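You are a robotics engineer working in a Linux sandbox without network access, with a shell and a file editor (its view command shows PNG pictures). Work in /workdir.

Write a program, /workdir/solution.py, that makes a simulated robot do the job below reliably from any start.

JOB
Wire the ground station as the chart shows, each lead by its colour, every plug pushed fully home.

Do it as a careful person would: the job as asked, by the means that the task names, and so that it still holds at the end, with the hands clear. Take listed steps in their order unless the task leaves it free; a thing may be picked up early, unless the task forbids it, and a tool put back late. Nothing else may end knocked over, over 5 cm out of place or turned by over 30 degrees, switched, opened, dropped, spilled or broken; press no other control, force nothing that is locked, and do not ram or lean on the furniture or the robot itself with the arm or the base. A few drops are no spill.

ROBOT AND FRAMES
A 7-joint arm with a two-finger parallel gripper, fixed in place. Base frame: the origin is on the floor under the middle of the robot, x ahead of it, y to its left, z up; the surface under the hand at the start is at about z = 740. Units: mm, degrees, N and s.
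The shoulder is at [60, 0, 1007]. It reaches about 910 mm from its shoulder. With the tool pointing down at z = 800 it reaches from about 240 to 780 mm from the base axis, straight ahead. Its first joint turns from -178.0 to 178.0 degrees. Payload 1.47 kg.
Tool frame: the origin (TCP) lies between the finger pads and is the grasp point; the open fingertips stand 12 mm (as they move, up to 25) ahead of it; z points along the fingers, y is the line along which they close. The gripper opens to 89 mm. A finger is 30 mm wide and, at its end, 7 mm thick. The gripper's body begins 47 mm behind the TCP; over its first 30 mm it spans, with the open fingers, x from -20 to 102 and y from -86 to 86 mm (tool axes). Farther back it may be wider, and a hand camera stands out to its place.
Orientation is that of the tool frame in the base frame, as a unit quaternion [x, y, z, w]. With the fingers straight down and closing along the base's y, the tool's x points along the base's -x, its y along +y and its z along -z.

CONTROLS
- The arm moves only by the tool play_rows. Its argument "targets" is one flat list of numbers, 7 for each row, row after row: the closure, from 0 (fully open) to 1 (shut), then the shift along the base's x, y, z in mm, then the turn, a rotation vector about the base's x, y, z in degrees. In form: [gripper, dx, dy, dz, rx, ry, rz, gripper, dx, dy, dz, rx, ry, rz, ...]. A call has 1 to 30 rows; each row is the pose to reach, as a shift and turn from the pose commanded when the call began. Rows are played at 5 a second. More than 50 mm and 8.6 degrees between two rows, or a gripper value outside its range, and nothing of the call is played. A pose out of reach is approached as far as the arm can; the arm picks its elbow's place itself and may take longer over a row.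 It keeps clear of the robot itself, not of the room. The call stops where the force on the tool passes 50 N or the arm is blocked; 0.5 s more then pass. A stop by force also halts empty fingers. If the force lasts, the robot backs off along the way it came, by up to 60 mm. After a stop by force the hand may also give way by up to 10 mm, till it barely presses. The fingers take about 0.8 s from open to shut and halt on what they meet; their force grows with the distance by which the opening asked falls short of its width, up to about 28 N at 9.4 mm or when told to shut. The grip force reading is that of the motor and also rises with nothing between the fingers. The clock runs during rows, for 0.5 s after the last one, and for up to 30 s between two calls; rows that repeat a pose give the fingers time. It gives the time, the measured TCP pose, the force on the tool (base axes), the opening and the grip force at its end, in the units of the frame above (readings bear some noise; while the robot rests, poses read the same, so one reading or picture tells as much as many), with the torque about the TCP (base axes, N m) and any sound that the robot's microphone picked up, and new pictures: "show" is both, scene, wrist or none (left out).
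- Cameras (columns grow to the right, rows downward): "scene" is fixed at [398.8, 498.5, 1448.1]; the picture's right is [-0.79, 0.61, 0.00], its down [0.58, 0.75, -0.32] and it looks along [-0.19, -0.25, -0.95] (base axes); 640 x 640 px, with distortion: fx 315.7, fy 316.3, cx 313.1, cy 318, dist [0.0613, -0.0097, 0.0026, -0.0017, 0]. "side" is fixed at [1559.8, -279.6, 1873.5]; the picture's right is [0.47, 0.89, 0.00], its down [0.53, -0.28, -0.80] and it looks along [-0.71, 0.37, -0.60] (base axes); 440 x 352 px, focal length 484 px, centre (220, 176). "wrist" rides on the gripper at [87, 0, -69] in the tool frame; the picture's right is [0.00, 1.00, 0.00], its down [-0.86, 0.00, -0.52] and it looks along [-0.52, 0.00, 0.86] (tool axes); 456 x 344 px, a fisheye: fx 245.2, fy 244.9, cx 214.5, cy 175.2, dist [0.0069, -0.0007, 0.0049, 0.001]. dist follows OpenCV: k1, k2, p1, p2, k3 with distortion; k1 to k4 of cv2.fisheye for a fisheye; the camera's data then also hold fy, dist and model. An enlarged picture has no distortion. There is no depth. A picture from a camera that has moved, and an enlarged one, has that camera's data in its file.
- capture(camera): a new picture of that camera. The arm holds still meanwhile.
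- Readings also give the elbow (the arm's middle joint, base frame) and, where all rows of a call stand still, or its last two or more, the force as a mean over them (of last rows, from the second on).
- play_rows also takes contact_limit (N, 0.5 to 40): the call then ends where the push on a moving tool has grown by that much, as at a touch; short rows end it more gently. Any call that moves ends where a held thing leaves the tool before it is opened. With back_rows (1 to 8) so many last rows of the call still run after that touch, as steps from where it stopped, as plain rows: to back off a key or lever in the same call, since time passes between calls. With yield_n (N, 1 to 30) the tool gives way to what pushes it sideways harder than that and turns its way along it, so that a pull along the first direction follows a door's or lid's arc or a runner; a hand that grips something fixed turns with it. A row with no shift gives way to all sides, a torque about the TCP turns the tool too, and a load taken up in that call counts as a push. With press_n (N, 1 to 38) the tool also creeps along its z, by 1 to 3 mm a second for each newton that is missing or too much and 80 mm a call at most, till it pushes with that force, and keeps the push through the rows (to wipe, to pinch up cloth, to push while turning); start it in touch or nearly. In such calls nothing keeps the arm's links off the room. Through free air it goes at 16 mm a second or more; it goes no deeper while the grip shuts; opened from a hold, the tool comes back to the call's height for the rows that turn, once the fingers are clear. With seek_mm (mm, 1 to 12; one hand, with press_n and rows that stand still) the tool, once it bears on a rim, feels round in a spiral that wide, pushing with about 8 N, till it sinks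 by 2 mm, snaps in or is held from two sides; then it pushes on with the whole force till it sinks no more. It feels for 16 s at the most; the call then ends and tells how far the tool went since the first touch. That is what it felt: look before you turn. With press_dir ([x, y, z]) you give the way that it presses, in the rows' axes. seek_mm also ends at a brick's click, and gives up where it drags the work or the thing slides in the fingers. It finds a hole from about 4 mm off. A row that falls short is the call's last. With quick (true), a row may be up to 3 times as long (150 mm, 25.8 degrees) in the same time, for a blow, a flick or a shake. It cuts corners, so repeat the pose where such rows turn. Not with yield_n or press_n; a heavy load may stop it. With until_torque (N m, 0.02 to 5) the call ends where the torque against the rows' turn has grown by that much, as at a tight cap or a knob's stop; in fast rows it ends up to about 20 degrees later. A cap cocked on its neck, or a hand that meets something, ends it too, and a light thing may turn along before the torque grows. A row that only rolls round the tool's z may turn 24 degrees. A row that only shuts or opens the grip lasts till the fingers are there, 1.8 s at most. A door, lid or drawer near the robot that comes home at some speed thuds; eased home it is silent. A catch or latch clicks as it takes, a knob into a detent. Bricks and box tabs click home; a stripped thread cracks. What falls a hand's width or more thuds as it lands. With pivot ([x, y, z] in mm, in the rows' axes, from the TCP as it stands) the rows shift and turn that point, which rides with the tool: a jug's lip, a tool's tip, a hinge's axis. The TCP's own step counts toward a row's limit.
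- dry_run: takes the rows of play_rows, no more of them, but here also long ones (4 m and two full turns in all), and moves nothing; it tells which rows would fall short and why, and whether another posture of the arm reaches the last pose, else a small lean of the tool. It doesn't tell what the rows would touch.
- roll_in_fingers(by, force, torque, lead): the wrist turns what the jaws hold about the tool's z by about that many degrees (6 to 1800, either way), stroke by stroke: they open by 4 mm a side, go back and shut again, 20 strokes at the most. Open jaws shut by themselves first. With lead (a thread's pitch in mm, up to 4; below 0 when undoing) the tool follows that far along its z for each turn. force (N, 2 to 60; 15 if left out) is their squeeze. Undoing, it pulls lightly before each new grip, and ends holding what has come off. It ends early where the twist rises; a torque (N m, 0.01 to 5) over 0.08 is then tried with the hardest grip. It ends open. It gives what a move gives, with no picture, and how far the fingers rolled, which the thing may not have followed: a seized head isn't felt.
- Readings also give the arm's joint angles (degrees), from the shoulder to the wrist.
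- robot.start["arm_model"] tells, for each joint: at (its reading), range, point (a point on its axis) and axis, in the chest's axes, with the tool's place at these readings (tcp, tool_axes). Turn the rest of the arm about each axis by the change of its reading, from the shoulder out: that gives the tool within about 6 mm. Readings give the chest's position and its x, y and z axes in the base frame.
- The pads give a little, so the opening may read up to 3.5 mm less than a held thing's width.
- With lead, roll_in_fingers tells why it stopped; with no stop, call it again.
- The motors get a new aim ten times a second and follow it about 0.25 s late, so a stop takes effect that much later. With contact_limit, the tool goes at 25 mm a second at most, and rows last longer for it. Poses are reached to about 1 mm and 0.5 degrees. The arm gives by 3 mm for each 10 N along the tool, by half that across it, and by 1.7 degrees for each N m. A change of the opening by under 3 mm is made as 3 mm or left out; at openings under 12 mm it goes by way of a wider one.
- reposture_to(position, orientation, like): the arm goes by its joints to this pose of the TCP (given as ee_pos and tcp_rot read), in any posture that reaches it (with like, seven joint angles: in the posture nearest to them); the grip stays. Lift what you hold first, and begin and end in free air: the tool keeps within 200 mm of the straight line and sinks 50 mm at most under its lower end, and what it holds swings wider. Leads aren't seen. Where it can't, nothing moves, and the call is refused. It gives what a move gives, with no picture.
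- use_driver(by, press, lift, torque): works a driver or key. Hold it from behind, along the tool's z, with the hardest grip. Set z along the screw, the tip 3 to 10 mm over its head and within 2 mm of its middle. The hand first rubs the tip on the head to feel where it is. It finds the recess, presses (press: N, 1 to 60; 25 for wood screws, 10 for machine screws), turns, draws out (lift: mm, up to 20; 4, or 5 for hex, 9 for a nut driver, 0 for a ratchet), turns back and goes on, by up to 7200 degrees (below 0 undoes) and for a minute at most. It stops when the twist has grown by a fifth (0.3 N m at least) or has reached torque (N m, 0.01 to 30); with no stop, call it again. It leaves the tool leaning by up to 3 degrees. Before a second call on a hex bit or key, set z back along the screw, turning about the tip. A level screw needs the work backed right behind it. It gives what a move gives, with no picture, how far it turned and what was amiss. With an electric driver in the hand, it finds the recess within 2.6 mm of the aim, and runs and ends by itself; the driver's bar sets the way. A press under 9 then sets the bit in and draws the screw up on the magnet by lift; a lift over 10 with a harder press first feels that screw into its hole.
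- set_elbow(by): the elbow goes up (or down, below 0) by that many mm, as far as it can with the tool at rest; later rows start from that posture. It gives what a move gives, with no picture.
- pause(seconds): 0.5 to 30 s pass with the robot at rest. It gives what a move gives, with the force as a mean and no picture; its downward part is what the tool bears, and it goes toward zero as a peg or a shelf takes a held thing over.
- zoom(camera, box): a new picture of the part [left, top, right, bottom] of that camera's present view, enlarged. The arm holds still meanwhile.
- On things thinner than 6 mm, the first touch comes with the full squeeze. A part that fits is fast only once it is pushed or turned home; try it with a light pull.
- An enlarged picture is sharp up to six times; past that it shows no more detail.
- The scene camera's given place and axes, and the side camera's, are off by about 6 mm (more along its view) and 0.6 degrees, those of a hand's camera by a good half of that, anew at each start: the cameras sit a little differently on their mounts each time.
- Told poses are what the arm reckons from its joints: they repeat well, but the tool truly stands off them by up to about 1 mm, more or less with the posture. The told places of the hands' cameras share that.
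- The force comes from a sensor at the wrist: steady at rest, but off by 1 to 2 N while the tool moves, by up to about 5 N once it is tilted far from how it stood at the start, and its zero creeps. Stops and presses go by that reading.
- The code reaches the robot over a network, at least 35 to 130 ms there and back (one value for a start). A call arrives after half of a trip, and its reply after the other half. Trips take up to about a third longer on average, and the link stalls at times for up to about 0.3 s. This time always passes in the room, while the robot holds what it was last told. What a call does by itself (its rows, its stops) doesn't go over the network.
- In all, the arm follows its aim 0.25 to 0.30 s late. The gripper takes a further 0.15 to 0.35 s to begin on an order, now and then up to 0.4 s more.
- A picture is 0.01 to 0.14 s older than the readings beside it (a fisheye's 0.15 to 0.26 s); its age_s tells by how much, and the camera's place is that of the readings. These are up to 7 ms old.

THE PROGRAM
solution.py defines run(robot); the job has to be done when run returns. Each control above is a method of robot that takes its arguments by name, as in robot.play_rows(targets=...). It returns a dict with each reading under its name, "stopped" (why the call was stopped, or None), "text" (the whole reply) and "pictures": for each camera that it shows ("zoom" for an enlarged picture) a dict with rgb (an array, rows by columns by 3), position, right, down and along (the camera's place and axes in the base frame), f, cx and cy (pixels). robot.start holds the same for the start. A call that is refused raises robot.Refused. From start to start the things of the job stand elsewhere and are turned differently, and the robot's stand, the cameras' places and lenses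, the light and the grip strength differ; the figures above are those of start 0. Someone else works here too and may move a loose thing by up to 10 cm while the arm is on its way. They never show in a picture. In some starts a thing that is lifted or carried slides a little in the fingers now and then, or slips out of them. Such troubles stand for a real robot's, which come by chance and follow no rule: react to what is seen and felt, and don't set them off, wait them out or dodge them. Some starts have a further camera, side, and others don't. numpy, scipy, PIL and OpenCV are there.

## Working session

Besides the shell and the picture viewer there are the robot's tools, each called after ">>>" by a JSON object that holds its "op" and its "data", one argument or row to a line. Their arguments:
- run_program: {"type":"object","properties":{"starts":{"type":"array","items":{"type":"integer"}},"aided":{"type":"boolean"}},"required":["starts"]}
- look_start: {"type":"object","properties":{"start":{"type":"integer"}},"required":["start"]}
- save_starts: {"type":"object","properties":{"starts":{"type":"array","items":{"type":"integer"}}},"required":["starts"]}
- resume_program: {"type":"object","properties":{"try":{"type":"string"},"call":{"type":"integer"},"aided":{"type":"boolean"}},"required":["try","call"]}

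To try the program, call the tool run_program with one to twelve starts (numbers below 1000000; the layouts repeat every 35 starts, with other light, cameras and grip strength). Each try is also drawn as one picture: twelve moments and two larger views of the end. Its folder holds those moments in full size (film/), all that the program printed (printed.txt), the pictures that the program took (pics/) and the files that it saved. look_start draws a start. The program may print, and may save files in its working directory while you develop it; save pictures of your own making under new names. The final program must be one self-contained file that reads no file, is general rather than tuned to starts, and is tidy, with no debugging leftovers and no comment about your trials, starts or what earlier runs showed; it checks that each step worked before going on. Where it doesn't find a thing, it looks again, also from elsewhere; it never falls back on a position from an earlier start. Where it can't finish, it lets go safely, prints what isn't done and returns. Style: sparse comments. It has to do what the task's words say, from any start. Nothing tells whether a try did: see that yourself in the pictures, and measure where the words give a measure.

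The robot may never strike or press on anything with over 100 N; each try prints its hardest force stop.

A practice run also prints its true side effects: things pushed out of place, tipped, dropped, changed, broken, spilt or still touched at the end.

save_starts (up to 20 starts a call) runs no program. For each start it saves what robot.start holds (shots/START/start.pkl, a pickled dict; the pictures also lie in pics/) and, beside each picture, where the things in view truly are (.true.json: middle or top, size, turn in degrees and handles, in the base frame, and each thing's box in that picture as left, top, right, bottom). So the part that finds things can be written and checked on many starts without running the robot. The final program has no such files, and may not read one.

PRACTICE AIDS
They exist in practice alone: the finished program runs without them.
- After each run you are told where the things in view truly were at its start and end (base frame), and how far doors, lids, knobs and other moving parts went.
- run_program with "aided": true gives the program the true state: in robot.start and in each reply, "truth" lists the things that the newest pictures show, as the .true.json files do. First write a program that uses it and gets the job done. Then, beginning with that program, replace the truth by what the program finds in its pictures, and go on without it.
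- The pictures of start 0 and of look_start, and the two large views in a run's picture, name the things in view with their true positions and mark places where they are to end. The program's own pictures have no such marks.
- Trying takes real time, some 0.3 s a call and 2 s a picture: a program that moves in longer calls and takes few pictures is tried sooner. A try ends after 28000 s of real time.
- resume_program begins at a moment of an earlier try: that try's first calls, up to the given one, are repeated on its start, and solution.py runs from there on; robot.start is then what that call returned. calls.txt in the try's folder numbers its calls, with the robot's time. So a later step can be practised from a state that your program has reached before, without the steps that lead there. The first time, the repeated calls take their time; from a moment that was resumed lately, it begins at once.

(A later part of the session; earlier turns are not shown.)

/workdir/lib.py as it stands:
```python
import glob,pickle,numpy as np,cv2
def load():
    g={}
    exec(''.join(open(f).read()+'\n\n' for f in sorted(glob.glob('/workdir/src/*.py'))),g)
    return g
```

```bash
cd /workdir && grep -v "pic$\|rows\|^. push\|^. option\|^. inspect" runs/018_start28/trace.txt | awk '/survey #113/{p=1} p' | cut -c1-130 | awk 'NR<45 || /survey #4[0-9][0-9]/{q=(NR>=45)} NR<45||q' | head -150; grep -c refused runs/018_start28/trace.txt; grep -h " rp " runs/01[678]*/trace.txt | sed 's/.*dq //' | awk '{print int($1/5)*5}' | sort -n | uniq -c
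```

```text
. survey #113 [1, 5] 8
. === next red 0
   #114 179s rp [-193.8 -218.5  156.6] [140 -29 -39 152 -10  49 -69] dq 3  
. close [-0.4  0.9  0. ] ((28, 0, 0, 0, 0), 0.2, 'clutter', 0.0, 'bite', 83)
   #116 182s rp [-58.4 -23.  281.3] [107 -14 -28 140 -71   4   4] dq 4  
   #117 184s rp [-251.9 -219.2   94.9] [ 104   16  -15  131 -132  -46   49] dq 1  
. hover posture won't do 0 [11.2 23.4 24.4]
   #118 186s rp [-440.9  129.3  417.7] [ 95  41   9  72 -74 -42  87] dq 65  
   #119 189s rp [-275.    79.2  131.1] [ 48  47  52 117 -52  -6   6] dq 50 the force on the tool passed its limit at 50 N (the rea
. TROUBLE the force on the tool passed its limit at 50 N (the readings are from after the stop); the commanded pose is now the mea
   #121 197s rp [-153.7   30.6  307.7] [ 10  46  94 144  11 -37 -59] dq 4  
   #122 200s rp [-150.  -185.   270.3] [  16   37  116  120  134  -72 -124] dq 2  
   #126 206s rp [ 290.  -185.   270.4] [ 12  44  55  61 154 -78 147] dq 2  
. survey #129 [1, 5] 8
. === next red 0
   #130 210s rp [-194.3 -218.5  156.6] [ 28  35  92 124 148 -56 137] dq 5  
. close [-0.6  0.2  0. ] ((47, 0, 0, 0, 0), 0.7, 'clutter', 0.0, 'bite', 84)
   #132 215s rp [181.   28.8 304.3] [ 14  22  48 131 -16 -40 141] dq 3  
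   #133 218s rp [-247.8 -218.7   94.3] [  42   34   41  130 -142  -41   45] dq 4  
. hover posture won't do 0 [12.5 14.6 32.2]
. refine [-0.8  0.5  0. ] 0.2
. touch 0.08
. opening 12.7
. hold [ 1.3 -0.2  0.4] [-0.2  0.1  0.  -0. ] raw [1.  1.3 1.4 1.5]
. no way to carry
. lay down at [-267.  -195.     6.5]
   #151 254s rp [ -89.6 -123.4  147. ] [   4   -9   62  146 -105  -27   40] dq 1  
   #152 257s rp [-149.9 -185.7  270. ] [120 -37 -17 146 -17  57  22] dq 4  
   #156 260s rp [ 291.1 -185.8  271.6] [ 65   3 -28 110  15  59 -60] dq 2  
. survey #159 [1, 5] 8
. === next purple 9
   #160 265s rp [137.7 -74.9 155.8] [ 81  12 -15 116  -8  48  71] dq 1  
. close [ 2.1 -0.9  0. ] ((47, 8, 24, 0, 0), 2.4, 'clutter', 0.0, 'bite', 78)
   #162 268s rp [ 397.6 -155.8  218.1] [ 26  18  22 108 -65  44 111] dq 1  
   #163 269s rp [199.  -61.4  95.8] [  12   29   55  127 -109   45  133] dq 1  
. refine [0.1 0.7 0. ] 0.1
. touch 0.25
. opening 13.2
. hold [-0.7  0.2  0.3] [-0.2  0.2  0.1 -0.1] raw [-0.9 -0.5 -0.7 -1. ]
. hold [-0.8  0.4  1.6] [-0.1  0.2 -0.  -0. ] raw [-0.8 -0.4 -1.  -1. ]
. tried 0 0 left 0.8 force 15 1 [ 0.6 -0.7  0.9]
   #194 324s rp [ 290.2 -185.2  270.6] [  50   37  -28   61 -150  -79  114] dq 2  
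   #198 327s rp [ 85.9  63.1 440.2] [ 84   2 -24 108 -90 -15  74] dq 4  
   #199 329s rp [-150.  -186.2  269.6] [125 -38 -21 145 -20  58  25] dq 1  
. survey #430 [1, 2, 4, 5, 6, 7, 9] 3
. === next orange 8
   #431 714s rp [ 335.  -105.3  156.1] [ 59  27 -14  95  -1  51  47] dq 1  
. close [ 1.1 -0.8  0. ] ((47, 0, 0, 0, 0), 0.5, 'clutter', 0.0, 'bite', 84)
   #433 716s rp [ 390.6 -105.    93.9] [ 78  39 -35 105 -51  23 104] dq 0  
. refine [0.3 0.9 0. ] -0.0
. touch 0.08
. opening 12.7
. hold [-0.4  0.1  2.2] [-0.1  0.2 -0.2  0.1] raw [-0.5 -0.2 -0.7 -0.4]
. hold [-0.4  0.1  2.1] [-0.1  0.1 -0.1  0.1] raw [-0.5 -0.2 -0.7 -0.3]
. tried 0 0 left -0.3 force 23 1 [0.5 0.3 1.4]
   #466 771s rp [ 289.6 -185.5  270.4] [  50   38  -29   61 -149  -79  114] dq 2  
   #470 774s rp [122.1  64.  479. ] [ 79   2 -20 102 -98  -9  81] dq 10  
   #471 777s rp [-151.2 -186.6  269.9] [120 -37 -17 145 -17  57  22] dq 4  
. survey #474 [1, 2, 4, 5, 6, 7, 8, 9] 2
. === next red 3
   #475 782s rp [268.5  -7.6 292.2] [ 32  12  32 109 105  -1 -29] dq 2  
   #476 785s rp [-216.5 -261.2  159. ] [ 60  34  70 114 153 -73 -23] dq 1  
   #478 789s rp [173.5 -72.1 225. ] [ 40   2  32 131  93 -11  39] dq 8  
   #479 791s rp [-182.  -312.2  168.1] [ 96 -40  -1 161  18  66 118] dq 4  
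   #481 797s rp [-110.9 -625.6  612.7] [-55 -26  20 113 -73 166 -87] dq 242  
   refused reposture_to it found no way there; nothing moved [-58. 175. 853.] [102. -48.  58. 167.   8.  59. 108.]
   #482 801s rp [-266.1 -785.3  268.6] [-113  -17   -5  126   -8   93  -57] dq 3  
   #483 804s rp [-591.3 -677.4  169. ] [-130   -1  -35  138   74   20  -44] dq 9  
   refused reposture_to it found no way there; nothing moved [-58. 175. 853.] [-156.   14.  -46.  143.  157.  -52.  -36.]
   refused reposture_to it found no way there; nothing moved [-58. 175. 853.] [-156.   14.  -46.  143.  157.  -52.  -36.]
   #484 806s rp [-536.4 -356.1  163. ] [-141    5  -46  134  119  -17  -42] dq 2  
   refused reposture_to it found no way there; nothing moved [-58. 175. 853.] [-156.   14.  -46.  143.  157.  -52.  -36.]
   refused reposture_to it found no way there; nothing moved [-68. 209. 857.] [-156.   19.  -50.  139.  156.  -50.  -18.]
   refused reposture_to it found no way there; nothing moved [-68. 209. 857.] [-147.   24.  -62.  138.  163.  -48.  -26.]
   refused reposture_to it found no way there; nothing moved [-68. 209. 857.] [-167.   15.  -37.  140.  151.  -52.  -12.]
   #485 808s rp [-499.1 -295.   146.6] [-155   13  -42  125  140  -22  -35] dq 4  
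   refused reposture_to it found no way there; nothing moved [-68. 209. 857.] [-156.   19.  -50.  139.  156.  -50.  -18.]
   refused reposture_to it found no way there; nothing moved [-68. 209. 857.] [-156.   19.  -50.  139.  156.  -50.  -18.]
   refused reposture_to it found no way there; nothing moved [-68. 209. 857.] [-147.   24.  -62.  138.  163.  -48.  -26.]
   refused reposture_to it found no way there; nothing moved [-68. 209. 857.] [-167.   15.  -37.  140.  151.  -52.  -12.]
   #486 810s rp [-392.2 -304.4  142.5] [-150   16  -46  128  144  -41  -23] dq 3  
   refused reposture_to it found no way there; nothing moved [-68. 209. 857.] [-156.   19.  -50.  139.  156.  -50.  -18.]
   refused reposture_to it found no way there; nothing moved [-68. 209. 857.] [-156.   19.  -50.  139.  156.  -50.  -18.]
   refused reposture_to it found no way there; nothing moved [-68. 209. 857.] [-147.   24.  -62.  138.  163.  -48.  -26.]
   refused reposture_to it found no way there; nothing moved [-68. 209. 857.] [-167.   15.  -37.  140.  151.  -52.  -12.]
   #487 811s rp [-325.5 -295.   129.8] [-154   30  -44  127  148  -50  -23] dq 1  
   refused reposture_to it found no way there; nothing moved [-68. 209. 857.] [-156.   19.  -50.  139.  156.  -50.  -18.]
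   #488 814s rp [-551.  -255.9  161.9] [-124   42  -81  134   75   16   38] dq 1  
   refused reposture_to it found no way there; nothing moved [-61. 183. 853.] [ -97.   51. -110.  160.   18.   65.  108.]
   #489 816s rp [-413.6 -268.7  146.5] [-110   59  -94  146   39   37   55] dq 1  
   refused reposture_to it found no way there; nothing moved [-61. 183. 853.] [ -97.   51. -110.  160.   18.   65.  108.]
   refused reposture_to it found no way there; nothing moved [-61. 183. 853.] [ -97.   51. -110.  160.   18.   65.  108.]
   #490 818s rp [-393.4 -340.6  133.1] [ -99   48 -102  147   26   51   78] dq 0  
   refused reposture_to it found no way there; nothing moved [-61. 183. 853.] [ -97.   51. -110.  160.   18.   65.  108.]
   refused reposture_to it found no way there; nothing moved [-60. 191. 896.] [-116.   59. -107.  148.   22.   83.   84.]
   refused reposture_to it found no way there; nothing moved [-60. 191. 896.] [-110.   47. -111.  148.   13.   80.   95.]
   #491 820s rp [-391.4 -271.5  159.9] [-117   48 -100  138   27   55   80] dq 1  
   refused reposture_to it found no way there; nothing moved [-60. 191. 896.] [-116.   59. -107.  148.   22.   83.   84.]
   refused reposture_to it found no way there; nothing moved [-60. 191. 896.] [-116.   59. -107.  148.   22.   83.   84.]
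   refused reposture_to it found no way there; nothing moved [-60. 191. 896.] [-110.   47. -111.  148.   13.   80.   95.]
   #492 821s rp [-396.3 -247.5  148.1] [-128   49  -88  129   15   58   78] dq 0  
   refused reposture_to it found no way there; nothing moved [-60. 191. 896.] [-110.   47. -111.  148.   13.   80.   95.]
   refused reposture_to it found no way there; nothing moved [-60. 191. 896.] [-116.   59. -107.  148.   22.   83.   84.]
   refused reposture_to it found no way there; nothing moved [-60. 191. 896.] [-110.   47. -111.  148.   13.   80.   95.]
   #493 823s rp [-328.7 -298.9  151.6] [-119   49  -96  136   15   69   81] dq 1  
   refused reposture_to it found no way there; nothing moved [-60. 191. 896.] [-116.   59. -107.  148.   22.   83.   84.]
   #494 825s rp [-395.  -379.8  165.6] [-96  45 -86 138 -11  67  58] dq 1  
   refused reposture_to it found no way there; nothing moved [-50. 186. 896.] [ -98.   53. -116.  156.   13.   75.   84.]
   #495 826s rp [-296.4 -489.2  186.8] [-72  46 -86 142  -6  92  80] dq 1  
   refused reposture_to it found no way there; nothing moved [-50. 186. 896.] [ -98.   53. -116.  156.   13.   75.   84.]
   refused reposture_to it found no way there; nothing moved [-145.  141.  915.] [-87.  48. -96. 145.  -3.  78.  91.]
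   refused reposture_to it found no way there; nothing moved [-97. 130. 920.] [ -85.   48. -101.  148.   -1.   85.   82.]
   #496 828s rp [-302.6 -490.1  140.2] [-77  46 -98 145  12  85  83] dq 1  
   refused reposture_to it found no way there; nothing moved [-50. 186. 896.] [ -98.   53. -116.  156.   13.   75.   84.]
   #497 831s rp [-729.8 -408.6  293. ] [-120   31  -70  120   46   -4   69] dq 0  
   refused reposture_to it found no way there; nothing moved [-81. 269. 907.] [-150.   15.  -56.  138.  139.  -53.   -1.]
   refused reposture_to it found no way there; nothing moved [-81. 269. 907.] [-150.   15.  -56.  138.  139.  -53.   -1.]
   refused reposture_to it found no way there; nothing moved [-81. 269. 907.] [-140.   21.  -69.  137.  147.  -49.  -10.]
   refused reposture_to it found no way there; nothing moved [-81. 269. 907.] [-162.   11.  -42.  139.  135.  -55.    4.]
   #498 833s rp [-465.8 -298.8  147.2] [-135   23  -48  140  102  -33   37] dq 2  
   refused reposture_to it found no way there; nothing moved [-81. 269. 907.] [-150.   15.  -56.  138.  139.  -53.   -1.]
   #499 835s rp [-463.9 -265.6  197.1] [-138   21  -55  126  126  -37   18] dq 1  
   refused reposture_to it found no way there; nothing moved [-81. 269. 907.] [-150.   15.  -56.  138.  139.  -53.   -1.]
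   #500 838s rp [-553.3 -183.9  139.3] [-145   42  -72  123   72   25   32] dq 1  
   refused reposture_to it found no way there; nothing moved [-70. 212. 961.] [-134.   54. -107.  130.   16.  100.   71.]
   refused reposture_to it found no way there; nothing moved [-70. 212. 961.] [-134.   54. -107.  130.   16.  100.   71.]
   #501 840s rp [-581.6 -198.4  184. ] [-146   45  -78  111   46   45   46] dq 1  
   refused reposture_to it found no way there; nothing moved [-70. 212. 961.] [-134.   54. -107.  130.   16.  100.   71.]
   refused reposture_to it found no way there; nothing moved [-70. 212. 961.] [-134.   54. -107.  130.   16.  100.   71.]
   #502 841s rp [-402.5 -344.6  153.7] [-132   39  -88  121   25   85   69] dq 1  
   refused reposture_to it found no way there; nothing moved [-70. 212. 961.] [-134.   54. -107.  130.   16.  100.   71.]
   refused reposture_to it found no way there; nothing moved [-85. 246. 951.] [-137.   54. -108.  129.   22.   94.   89.]
   refused reposture_to it found no way there; nothing moved [-85. 246. 951.] [-143.   68. -108.  128.   30.  100.   78.]
   #503 843s rp [-352.6 -312.   176.9] [-133   47  -96  123   26   88   82] dq 1  
   refused reposture_to it found no way there; nothing moved [-85. 246. 951.] [-137.   54. -108.  129.   22.   94.   89.]
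   refused reposture_to it found no way there; nothing moved [-85. 246. 951.] [-137.   54. -108.  129.   22.   94.   89.]
   refused reposture_to it found no way there; nothing moved [-85. 246. 951.] [-143.   68. -108.  128.   30.  100.   78.]
   #504 844s rp [-340.3 -344.   192.3] [-135   54  -96  119   26  102   70] dq 2  
   refused reposture_to it found no way there; nothing moved [-85. 246. 951.] [-137.   54. -108.  129.   22.   94.   89.]
   refused reposture_to it found no way there; nothing moved [-85. 246. 951.] [-137.   54. -108.  129.   22.   94.   89.]
   refused reposture_to it found no way there; nothing moved [-85. 246. 951.] [-143.   68. -108.  128.   30.  100.   78.]
   #505 846s rp [-328.5 -354.4  193.6] [-137   54  -98  120   28  106   80] dq 0  
   refused reposture_to it found no way there; nothing moved [-85. 246. 951.] [-137.   54. -108.  129.   22.   94.   89.]
   refused reposture_to it found no way there; nothing moved [-79. 212. 965.] [-136.   54. -109.  128.   20.  103.   70.]
   refused reposture_to it found no way there; nothing moved [-79. 212. 965.] [-142.   68. -109.  127.   26.  108.   59.]
   #506 847s rp [-424.6 -482.5  183.9] [-138   42  -79  110   37  116   74] dq 1  
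   refused reposture_to it found no way there; nothing moved [-79. 212. 965.] [-136.   54. -109.  128.   20.  103.   70.]
   refused reposture_to it found no way there; nothing moved [-79. 212. 965.] [-136.   54. -109.  128.   20.  103.   70.]
   #507 849s rp [-384.6 -418.2  195.1] [-141   38  -72  107   15  112   66] dq 1  
   refused reposture_to it found no way there; nothing moved [-79. 212. 965.] [-136.   54. -109.  128.   20.  103.   70.]
200
   1372 0
    149 5
     15 10
     11 15
      7 20
      1 30
      1 45
      1 50
      1 65
      1 240
```

```bash
cd /workdir && python3 ortho.py runs/018_start28 && grep -n "dq [3-9][0-9] \|dq [12][0-9][0-9]\|dq 2[0-9] " runs/01[678]*/trace.txt | cut -c1-140; grep -c refused runs/01[678]*/trace.txt | grep -v ":0"
```

```text
16
runs/016_start22/trace.txt:681:   #501 819s rp [-75.3 -96.1 152.9] [  68    2   10  127    5   52 -105] dq 20  
runs/016_start9/trace.txt:143:   #110 177s rp [ -16.2 -162.4   93.2] [  47   -1   10  142   11   46 -135] dq 33  
runs/016_start9/trace.txt:249:   #187 302s rp [ -10.  -126.5   90.7] [ 49   2  13 140  -1  38 -99] dq 24  
runs/016_start9/trace.txt:678:   #505 826s rp [ -19.5 -134.2   93.2] [  55    1    4  140   14   42 -115] dq 24  
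runs/017_start11/trace.txt:2:   #2 6s rp [-70.4 -89.6 177.3] [129  -1 -31 133 -42  37 -95] dq 23  
runs/018_start19/trace.txt:610:   #457 786s rp [ 289.3 -185.1  270.1] [-39  -1 -33 113  15  64 -78] dq 21  
runs/018_start26/trace.txt:298:   #224 369s rp [-24.1 -78.6  92.9] [ -17    1  -25  139   11   47 -140] dq 47  
runs/018_start28/trace.txt:157:   #118 186s rp [-440.9  129.3  417.7] [ 95  41   9  72 -74 -42  87] dq 65  
runs/018_start28/trace.txt:158:   #119 189s rp [-275.    79.2  131.1] [ 48  47  52 117 -52  -6   6] dq 50 the force on the tool passed its l
runs/018_start28/trace.txt:528:   #391 648s rp [-208.  -144.9   93.5] [ 87   0  15 143  17  36 -87] dq 22  
runs/018_start28/trace.txt:648:   #481 797s rp [-110.9 -625.6  612.7] [-55 -26  20 113 -73 166 -87] dq 242  
runs/018_start28/trace.txt:784:   #544 909s rp [-176.4 -384.3  419.7] [122 -86  27 151 -22  85 145] dq 24  
runs/016_start9/trace.txt:1
runs/017_start16/trace.txt:2
runs/018_start24/trace.txt:1
runs/018_start28/trace.txt:200
```

View /workdir/tmp/m.png

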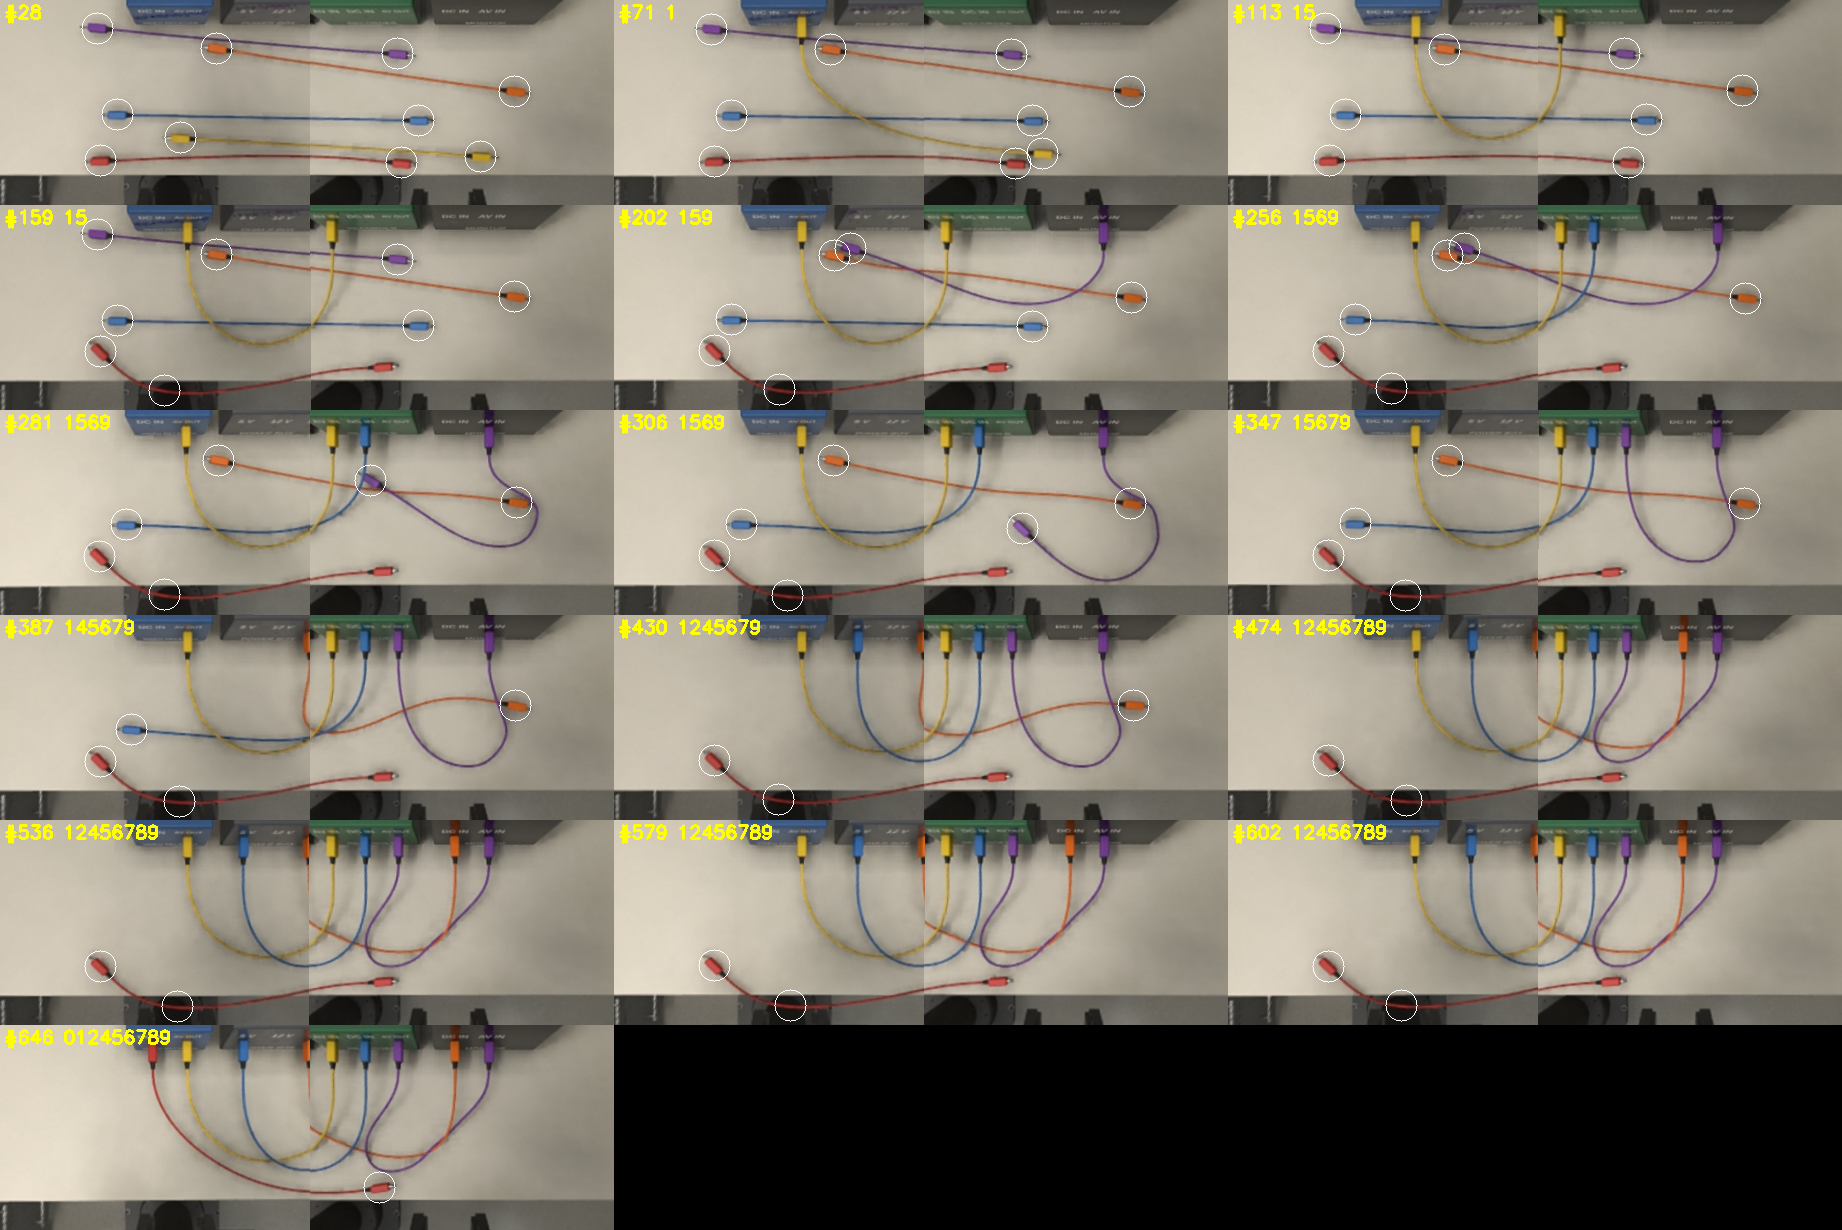

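View /workdir/runs/018_start28/film.png

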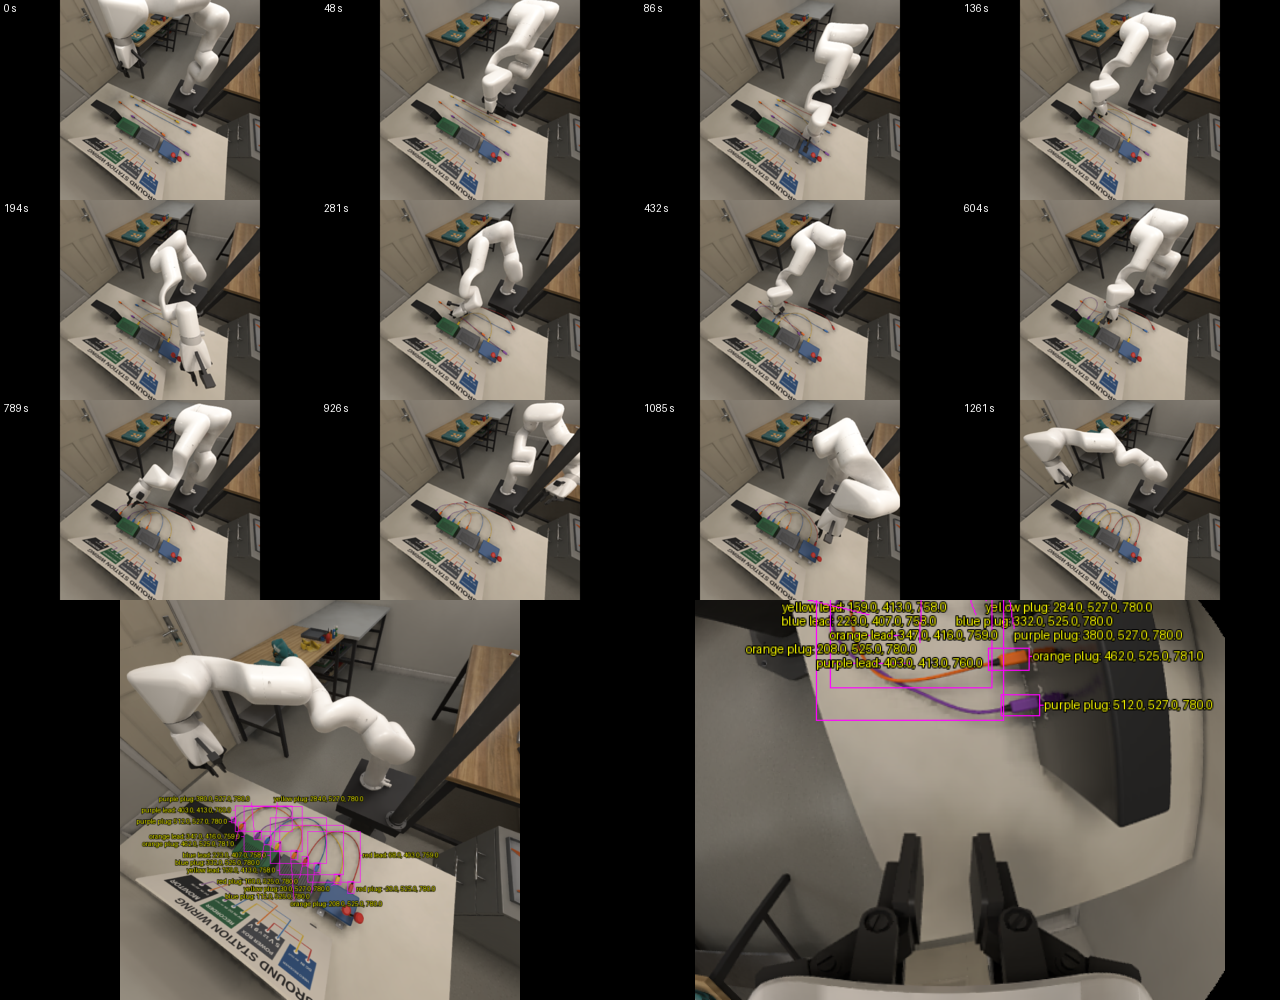

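```bash
cd /workdir && ls && cat build.sh && cat src/00_head.py src/10_view.py src/20_kin.py
```

```text
__pycache__
base.py
build.sh
cam.py
coarse.py
debug.py
ed.py
exp1.py
kin.py
kin2.py
kq.py
layouts.py
lib.py
mont.py
ortho.py
pics
pv.py
rs.py
runs
shots
showlog.py
sl.sh
solution.py
src
start0
t.py
tmp
#!/bin/bash
cd /workdir
python3 - "$@" <<'P'
import glob,sys
parts=[open(f).read().strip('\n') for f in sorted(glob.glob('src/*.py'))]+[open(f).read().strip('\n') for f in sys.argv[1:]]
open('solution.py','w').write('\n\n\n'.join(parts)+'\n')
P
python3 -m py_compile solution.py && wc -l solution.py
"""Wire the ground station as its chart shows.

The station's frame has x to the right along the fronts of the devices, y into them and z up
from the table; its origin lies under the power box's middle socket.
"""
import itertools
from contextlib import suppress
from dataclasses import dataclass, replace
from functools import cache, cached_property
from typing import NamedTuple

import cv2
import numpy as np
from scipy import ndimage, sparse, stats
from scipy.optimize import least_squares, linear_sum_assignment
from scipy.spatial import ConvexHull, distance
from scipy.spatial.transform import Rotation as Rot

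TABLE = 740.0
UP = np.array([0.0, 0.0, 1.0])

HUES = {"red": 0.0, "orange": 21.0, "yellow": 47.0, "blue": 214.0, "purple": 277.0}

# Sockets in the order in which the chart draws them: device, label, place along the front.
SOCKETS = [
    ("receiver", "DC IN", -180.0), ("receiver", "AV OUT", -130.0),
    ("power box", "5 V", -48.0), ("power box", "12 V", 0.0), ("power box", "9 V", 48.0),
    ("recorder", "AV IN", 124.0), ("recorder", "DC IN", 172.0), ("recorder", "AV OUT", 220.0),
    ("monitor", "DC IN", 302.0), ("monitor", "AV IN", 352.0),
]
SOCKET_HEIGHT = 40.0
DEVICES = {
    "receiver": [(-211, 0, 0), (-99, 72, 72)],
    "power box": [(-73, 0, 0), (73, 86, 82)],
    "recorder": [(99, 0, 0), (245, 76, 72)],
    "monitor": [(271, 0, 0), (433, 46, 182)],
}
ANTENNAS = [(-220, 38, 70), (-152, 82, 155)]
CHART_AND_WALL = [[(-255, 118, 0), (255, 400, 200)], [(-255, 155, 200), (255, 400, 400)],
                  [(-2000, 290, 0), (2000, 400, 2000)]]
FIELD = (-480, -300), (660, 110)
CHART_FOOT, CHART_LEAN = np.array([0.0, 124.0, 88.0]), 20.0

PLUG_HALF = np.array([15.0, 6.5, 6.5])
PLUG_DIAGONAL, PLUG_ROUNDING = 18.4, 2.75
SLEEVE = 10.0
LEAD_LENGTH = 440.0
TAUT = 0.75 * LEAD_LENGTH

FULL_OPENING = 88.8
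READY_OPENING = 20.0


class Trouble(Exception):
    """A step didn't work."""


def unit(v):
    v = np.asarray(v, float)
    return v / np.linalg.norm(v)


def wrap(degrees):
    return (degrees + 180.0) % 360.0 - 180.0


def turn(axis, degrees):
    return Rot.from_rotvec(unit(axis) * degrees, degrees=True).as_matrix()


def level(heading):
    return np.array([np.cos(np.radians(heading)), np.sin(np.radians(heading)), 0.0])


def heading_of(v):
    return np.degrees(np.arctan2(v[..., 1], v[..., 0]))


def tool_axes(heading, tilt=0.0, roll=0.0):
    """Fingers down with the camera toward the heading, then leaning back by tilt and to the right by roll."""
    return Rot.from_euler("ZXY", [heading, 180 + roll, tilt], degrees=True).as_matrix()


def waypoints(poses):
    """Poses in short steps along straight moves through the given ones."""
    steps = [poses[0]]
    for (p, P), (q, Q) in zip(poses, poses[1:]):
        spin = Rot.from_matrix(Q @ P.T).as_rotvec()
        count = int(max(np.linalg.norm(q - p) / 15, np.linalg.norm(spin) / 0.12)) + 1
        steps += [(p + t * (q - p), Rot.from_rotvec(t * spin).as_matrix() @ P) for t in np.arange(1, count + 1) / count]
    return steps


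def rot_y(a):
    c, s, o = np.cos(a), np.sin(a), np.zeros_like(a)
    return np.stack([c, o, s, o, o + 1, o, -s, o, c], -1).reshape(np.shape(a) + (3, 3))


def rot_z(a):
    c, s, o = np.cos(a), np.sin(a), np.zeros_like(a)
    return np.stack([c, -s, o, s, c, o, o, o, o + 1], -1).reshape(np.shape(a) + (3, 3))


def corners(low, high):
    return np.array(list(itertools.product(*zip(low, high))), float)


def is_av(socket):
    return SOCKETS[socket][1].startswith("AV")


def pin_length(socket):
    return 14.0 if is_av(socket) else 10.0


def socket_name(socket):
    return " ".join(SOCKETS[socket][:2])


class View:
    """A picture with its camera. fix corrects the camera's mount: a shift and a turn in its own axes."""

    def __init__(self, picture, fix=np.zeros(6)):
        self.picture, self.rgb = picture, picture["rgb"]
        u, _, v = np.linalg.svd(np.array([picture[k] for k in ("right", "down", "along")], float))
        self.place = np.array(picture["position"], float) + fix[:3] @ u @ v
        self.axes = Rot.from_rotvec(fix[3:], degrees=True).as_matrix() @ u @ v
        self.focal = np.array([picture["f"], picture.get("fy", picture["f"])])
        self.centre = np.array([picture["cx"], picture["cy"]])
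        self.model, self.dist = picture.get("model"), picture.get("dist")

    def project(self, points):
        return self.pixels((np.asarray(points, float) - self.place) @ self.axes.T)

    def pixels(self, seen):
        k = self.dist
        if self.model == "fisheye":
            r = np.maximum(np.hypot(seen[..., 0], seen[..., 1]), 1e-9)
            a = np.arctan2(r, seen[..., 2])
            xy = seen[..., :2] * (a * np.polyval([*k[3::-1], 1], a * a) / r)[..., None]
        else:
            xy = np.clip(seen[..., :2] / np.maximum(seen[..., 2:], 1e-3), -1.8, 1.8)
            if self.model:
                x, y = xy[..., 0], xy[..., 1]
                r2 = x * x + y * y
                gain = np.polyval([k[4], k[1], k[0], 1], r2)
                xy = np.stack([x * gain + 2 * k[2] * x * y + k[3] * (r2 + 2 * x * x),
                               y * gain + k[2] * (r2 + 2 * y * y) + 2 * k[3] * x * y], -1)
        return xy * self.focal + self.centre

    def sample(self, image, points):
        """The image's values at a 2-D array of points; zero where they are out of the picture."""
        uv = self.project(points).astype(np.float32)
        return cv2.remap(image, uv[..., 0], uv[..., 1], cv2.INTER_LINEAR)

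    def scale(self, point):
        """Millimetres to a pixel at a point."""
        return 1 / np.linalg.norm(self.project(point + self.axes[0]) - self.project(point))

    @cached_property
    def colours(self):
        """For each lead's colour, how surely each pixel has it."""
        image = balanced(self.rgb)
        hue, saturation, value = cv2.split(cv2.cvtColor(image, cv2.COLOR_RGB2HSV))
        strength = ramp(saturation * value / (value + 0.05), 0.22, 0.46)
        off = np.array([np.abs(wrap(hue - h)) for h in HUES.values()])
        return {name: strength * (off.argmin(0) == k) * (off[k] < 32) for k, name in enumerate(HUES)}

    @cached_property
    def coloured(self):
        return sum(self.colours.values())

    def others(self, colour):
        return self.coloured - self.colours[colour]


class Overview(View):
    """The leads on the table as seen from above, pieced together from the sharpest views."""

    def __init__(self, station, views):
        self.station = station
        grid = station.base(sheet([0, 0, 3], [1, 0, 0], [0, 1, 0], *map(np.arange, *FIELD)))
        sharpest, images = np.zeros(grid.shape[:2]), np.zeros((*grid.shape[:2], len(HUES)), np.float32)
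        for view in views:
            *colours, inside = view.sample(np.dstack([*view.colours.values(), np.ones_like(view.coloured)]), grid).transpose(2, 0, 1)
            sharpness = (inside > 0.99) * view.focal[0] / np.linalg.norm(grid - view.place, axis=-1)
            images[sharpness > sharpest] = np.dstack(colours)[sharpness > sharpest]
            sharpest = np.maximum(sharpest, sharpness)
        self.colours = dict(zip(HUES, images.transpose(2, 0, 1).copy()))

    def project(self, points):
        return self.station.local(points)[..., :2] - FIELD[0]


def sheet(origin, across, down, columns, rows):
    """Points of a flat grid, rows by columns."""
    return (np.asarray(origin, float) + np.multiply.outer(np.asarray(rows, float), down)[:, None]
            + np.multiply.outer(np.asarray(columns, float), across)[None])


def white_of(rgb):
    """The colour of the picture's bright, plain surfaces."""
    px = rgb[::3, ::3].reshape(-1, 3).astype(np.float32) + 1
    top = px.max(1)
    plain = (px.min(1) > 0.55 * top) & (top < 253)
    if plain.sum() < 50:
        return np.full(3, top.max(), np.float32)
    px = px[plain]
    return np.median(px[px.sum(1) >= np.median(px.sum(1))], 0)


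def balanced(rgb, white=None):
    return cv2.GaussianBlur(rgb.astype(np.float32), (0, 0), 0.6) / (white_of(rgb) if white is None else white)


def ramp(x, low, high):
    return np.clip((x - low) / (high - low), 0, 1)


class Station:
    """Where the row of devices stands, and which of its sockets hold a plug."""

    def __init__(self, x, y, facing):
        self.origin, self.facing = np.array([x, y, TABLE]), facing
        self.axes = np.column_stack([level(facing - 90), level(facing), UP])
        self.inward = self.axes[:, 1]
        self.filled = set()

    def local(self, points):
        return (points - self.origin) @ self.axes

    def base(self, points):
        return np.asarray(points, float) @ self.axes.T + self.origin

    def socket(self, index):
        return self.base([SOCKETS[index][2], 0.0, SOCKET_HEIGHT])

    def plug_box(self, index):
        x = SOCKETS[index][2]
        return [(x - 7, -42, SOCKET_HEIGHT - 7), (x + 7, 0, SOCKET_HEIGHT + 7)]

    def boxes(self):
        return np.array([*DEVICES.values(), ANTENNAS, *CHART_AND_WALL, *map(self.plug_box, self.filled)], float)

    def distance(self, points):
        """From each point to the nearest part of the station; below zero inside it."""
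        p, best = self.local(points).astype(np.float32), np.inf
        for low, high in self.boxes().astype(np.float32):
            out = np.maximum(low - p, p - high)
            best = np.minimum(best, np.linalg.norm(np.maximum(out, 0), axis=-1) + np.minimum(out.max(-1), 0))
        return best

    def hides(self, eye, points, margin=4.0):
        """Whether the station stands between the eye and each point."""
        start = self.local(eye)
        way = self.local(points) - start + 1e-6
        hidden = np.zeros(way.shape[:-1], bool)
        for low, high in self.boxes():
            a, b = (low - margin - start) / way, (high + margin - start) / way
            enter, leave = np.minimum(a, b).max(-1), np.maximum(a, b).min(-1)
            hidden |= (enter < leave) & (enter < 1) & (leave > 0)
        return hidden


class Kinematics:
    """The arm as a chain of z, y, z, y, z, y, z joints, measured from its model."""

    def __init__(self, start):
        model = start["arm_model"]
        R, shift, points = np.eye(3), np.zeros(3), []
        for point, axis, at in zip(np.array(model["point"]), model["axis"], model["at"]):
            points.append(R @ point + shift)
            back = Rot.from_rotvec(-unit(axis) * at, degrees=True).as_matrix()
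            shift, R = shift + R @ (point - back @ point), R @ back
        flat = np.array([1.0, 0.0, 1.0])
        self.shoulder = points[1] + start["chest position"]
        self.upper = (points[3] - points[1]) * flat
        self.fore = (points[5] - points[3]) * flat
        self.hand = (R @ model["tcp"] + shift - points[5]) * flat
        self.mount = np.round(R @ np.transpose(model["tool_axes"]))
        self.limits = np.array(model["range"], float)

    def forward(self, q):
        """Elbow, wrist, TCP and tool axes for joint angles of shape (..., 7)."""
        a = np.moveaxis(np.radians(q), -1, 0)
        R3 = rot_z(a[0]) @ rot_y(a[1]) @ rot_z(a[2])
        R4 = R3 @ rot_y(a[3])
        R6 = R4 @ rot_z(a[4]) @ rot_y(a[5])
        elbow = self.shoulder + R3 @ self.upper
        wrist = elbow + R4 @ self.fore
        return elbow, wrist, wrist + R6 @ self.hand, R6 @ rot_z(a[6]) @ self.mount

    def postures(self, p, R):
        """Joint angles that reach a pose, sampled along the last joint."""
        q7 = np.radians(np.arange(*self.limits[6], 1.5))
        R6 = R @ self.mount.T @ rot_z(-q7)
        reach = p - R6 @ self.hand - self.shoulder
        a, b = np.linalg.norm(self.upper), np.linalg.norm(self.fore)
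        bend = ((reach ** 2).sum(1) - a * a - b * b) / (2 * a * b)
        q4 = np.arccos(np.clip(bend, -1, 1)) + np.arctan2(*self.upper[::2]) - np.arctan2(*self.fore[::2])
        v = rot_y(-q4) @ self.upper + self.fore
        w = np.einsum("nji,nj->ni", R6, reach)
        sine = -w[:, 1] / v[:, 0]
        ok = (np.abs(bend) < 1) & (np.abs(sine) < 1)
        q4, q7, R6, v, w, first = q4[ok], q7[ok], R6[ok], v[ok], w[ok], np.arcsin(sine[ok])
        found = []
        for q5 in (first, np.pi - first):
            q6 = np.arctan2(v[:, 0] * np.cos(q5), v[:, 2]) - np.arctan2(w[:, 0], w[:, 2])
            R3 = R6 @ rot_y(-q6) @ rot_z(-q5) @ rot_y(-q4)
            for s in (1, -1):
                found.append(np.column_stack([
                    np.arctan2(s * R3[:, 1, 2], s * R3[:, 0, 2]), s * np.arccos(np.clip(R3[:, 2, 2], -1, 1)),
                    np.arctan2(s * R3[:, 2, 1], -s * R3[:, 2, 0]), q4, q5, q6, q7]))
        q = np.degrees(np.vstack(found))
        q[:, 4:6] = (q[:, 4:6] + 180) % 360 - 180
        return q[((q > self.limits[:, 0]) & (q < self.limits[:, 1])).all(1)]



    def follow(self, q, poses):
        """Where the least motion of the joints takes postures q through poses, and how far they miss each in mm."""
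        trail, misses = [], []
        for p, R in poses:
            for _ in range(3):
                _, _, tcp, axes = self.forward(q[:, None] + 0.1 * np.eye(8, 7, -1))
                spin = Rot.from_matrix((R @ np.swapaxes(axes, -1, -2)).reshape(-1, 3, 3)).as_rotvec(degrees=True)
                miss = np.concatenate([p - tcp, 3 * spin.reshape(tcp.shape)], -1)
                slopes = 10 * (miss[:, :1] - miss[:, 1:])
                step = slopes @ np.linalg.solve(np.swapaxes(slopes, 1, 2) @ slopes + 0.05 * np.eye(6), miss[:, 0, :, None])
                q = np.clip(q + np.clip(step[..., 0], -12, 12), *self.limits.T)
            trail.append(q)
            misses.append(np.linalg.norm(miss[:, 0], axis=-1))
        return np.array(trail), np.array(misses)
```

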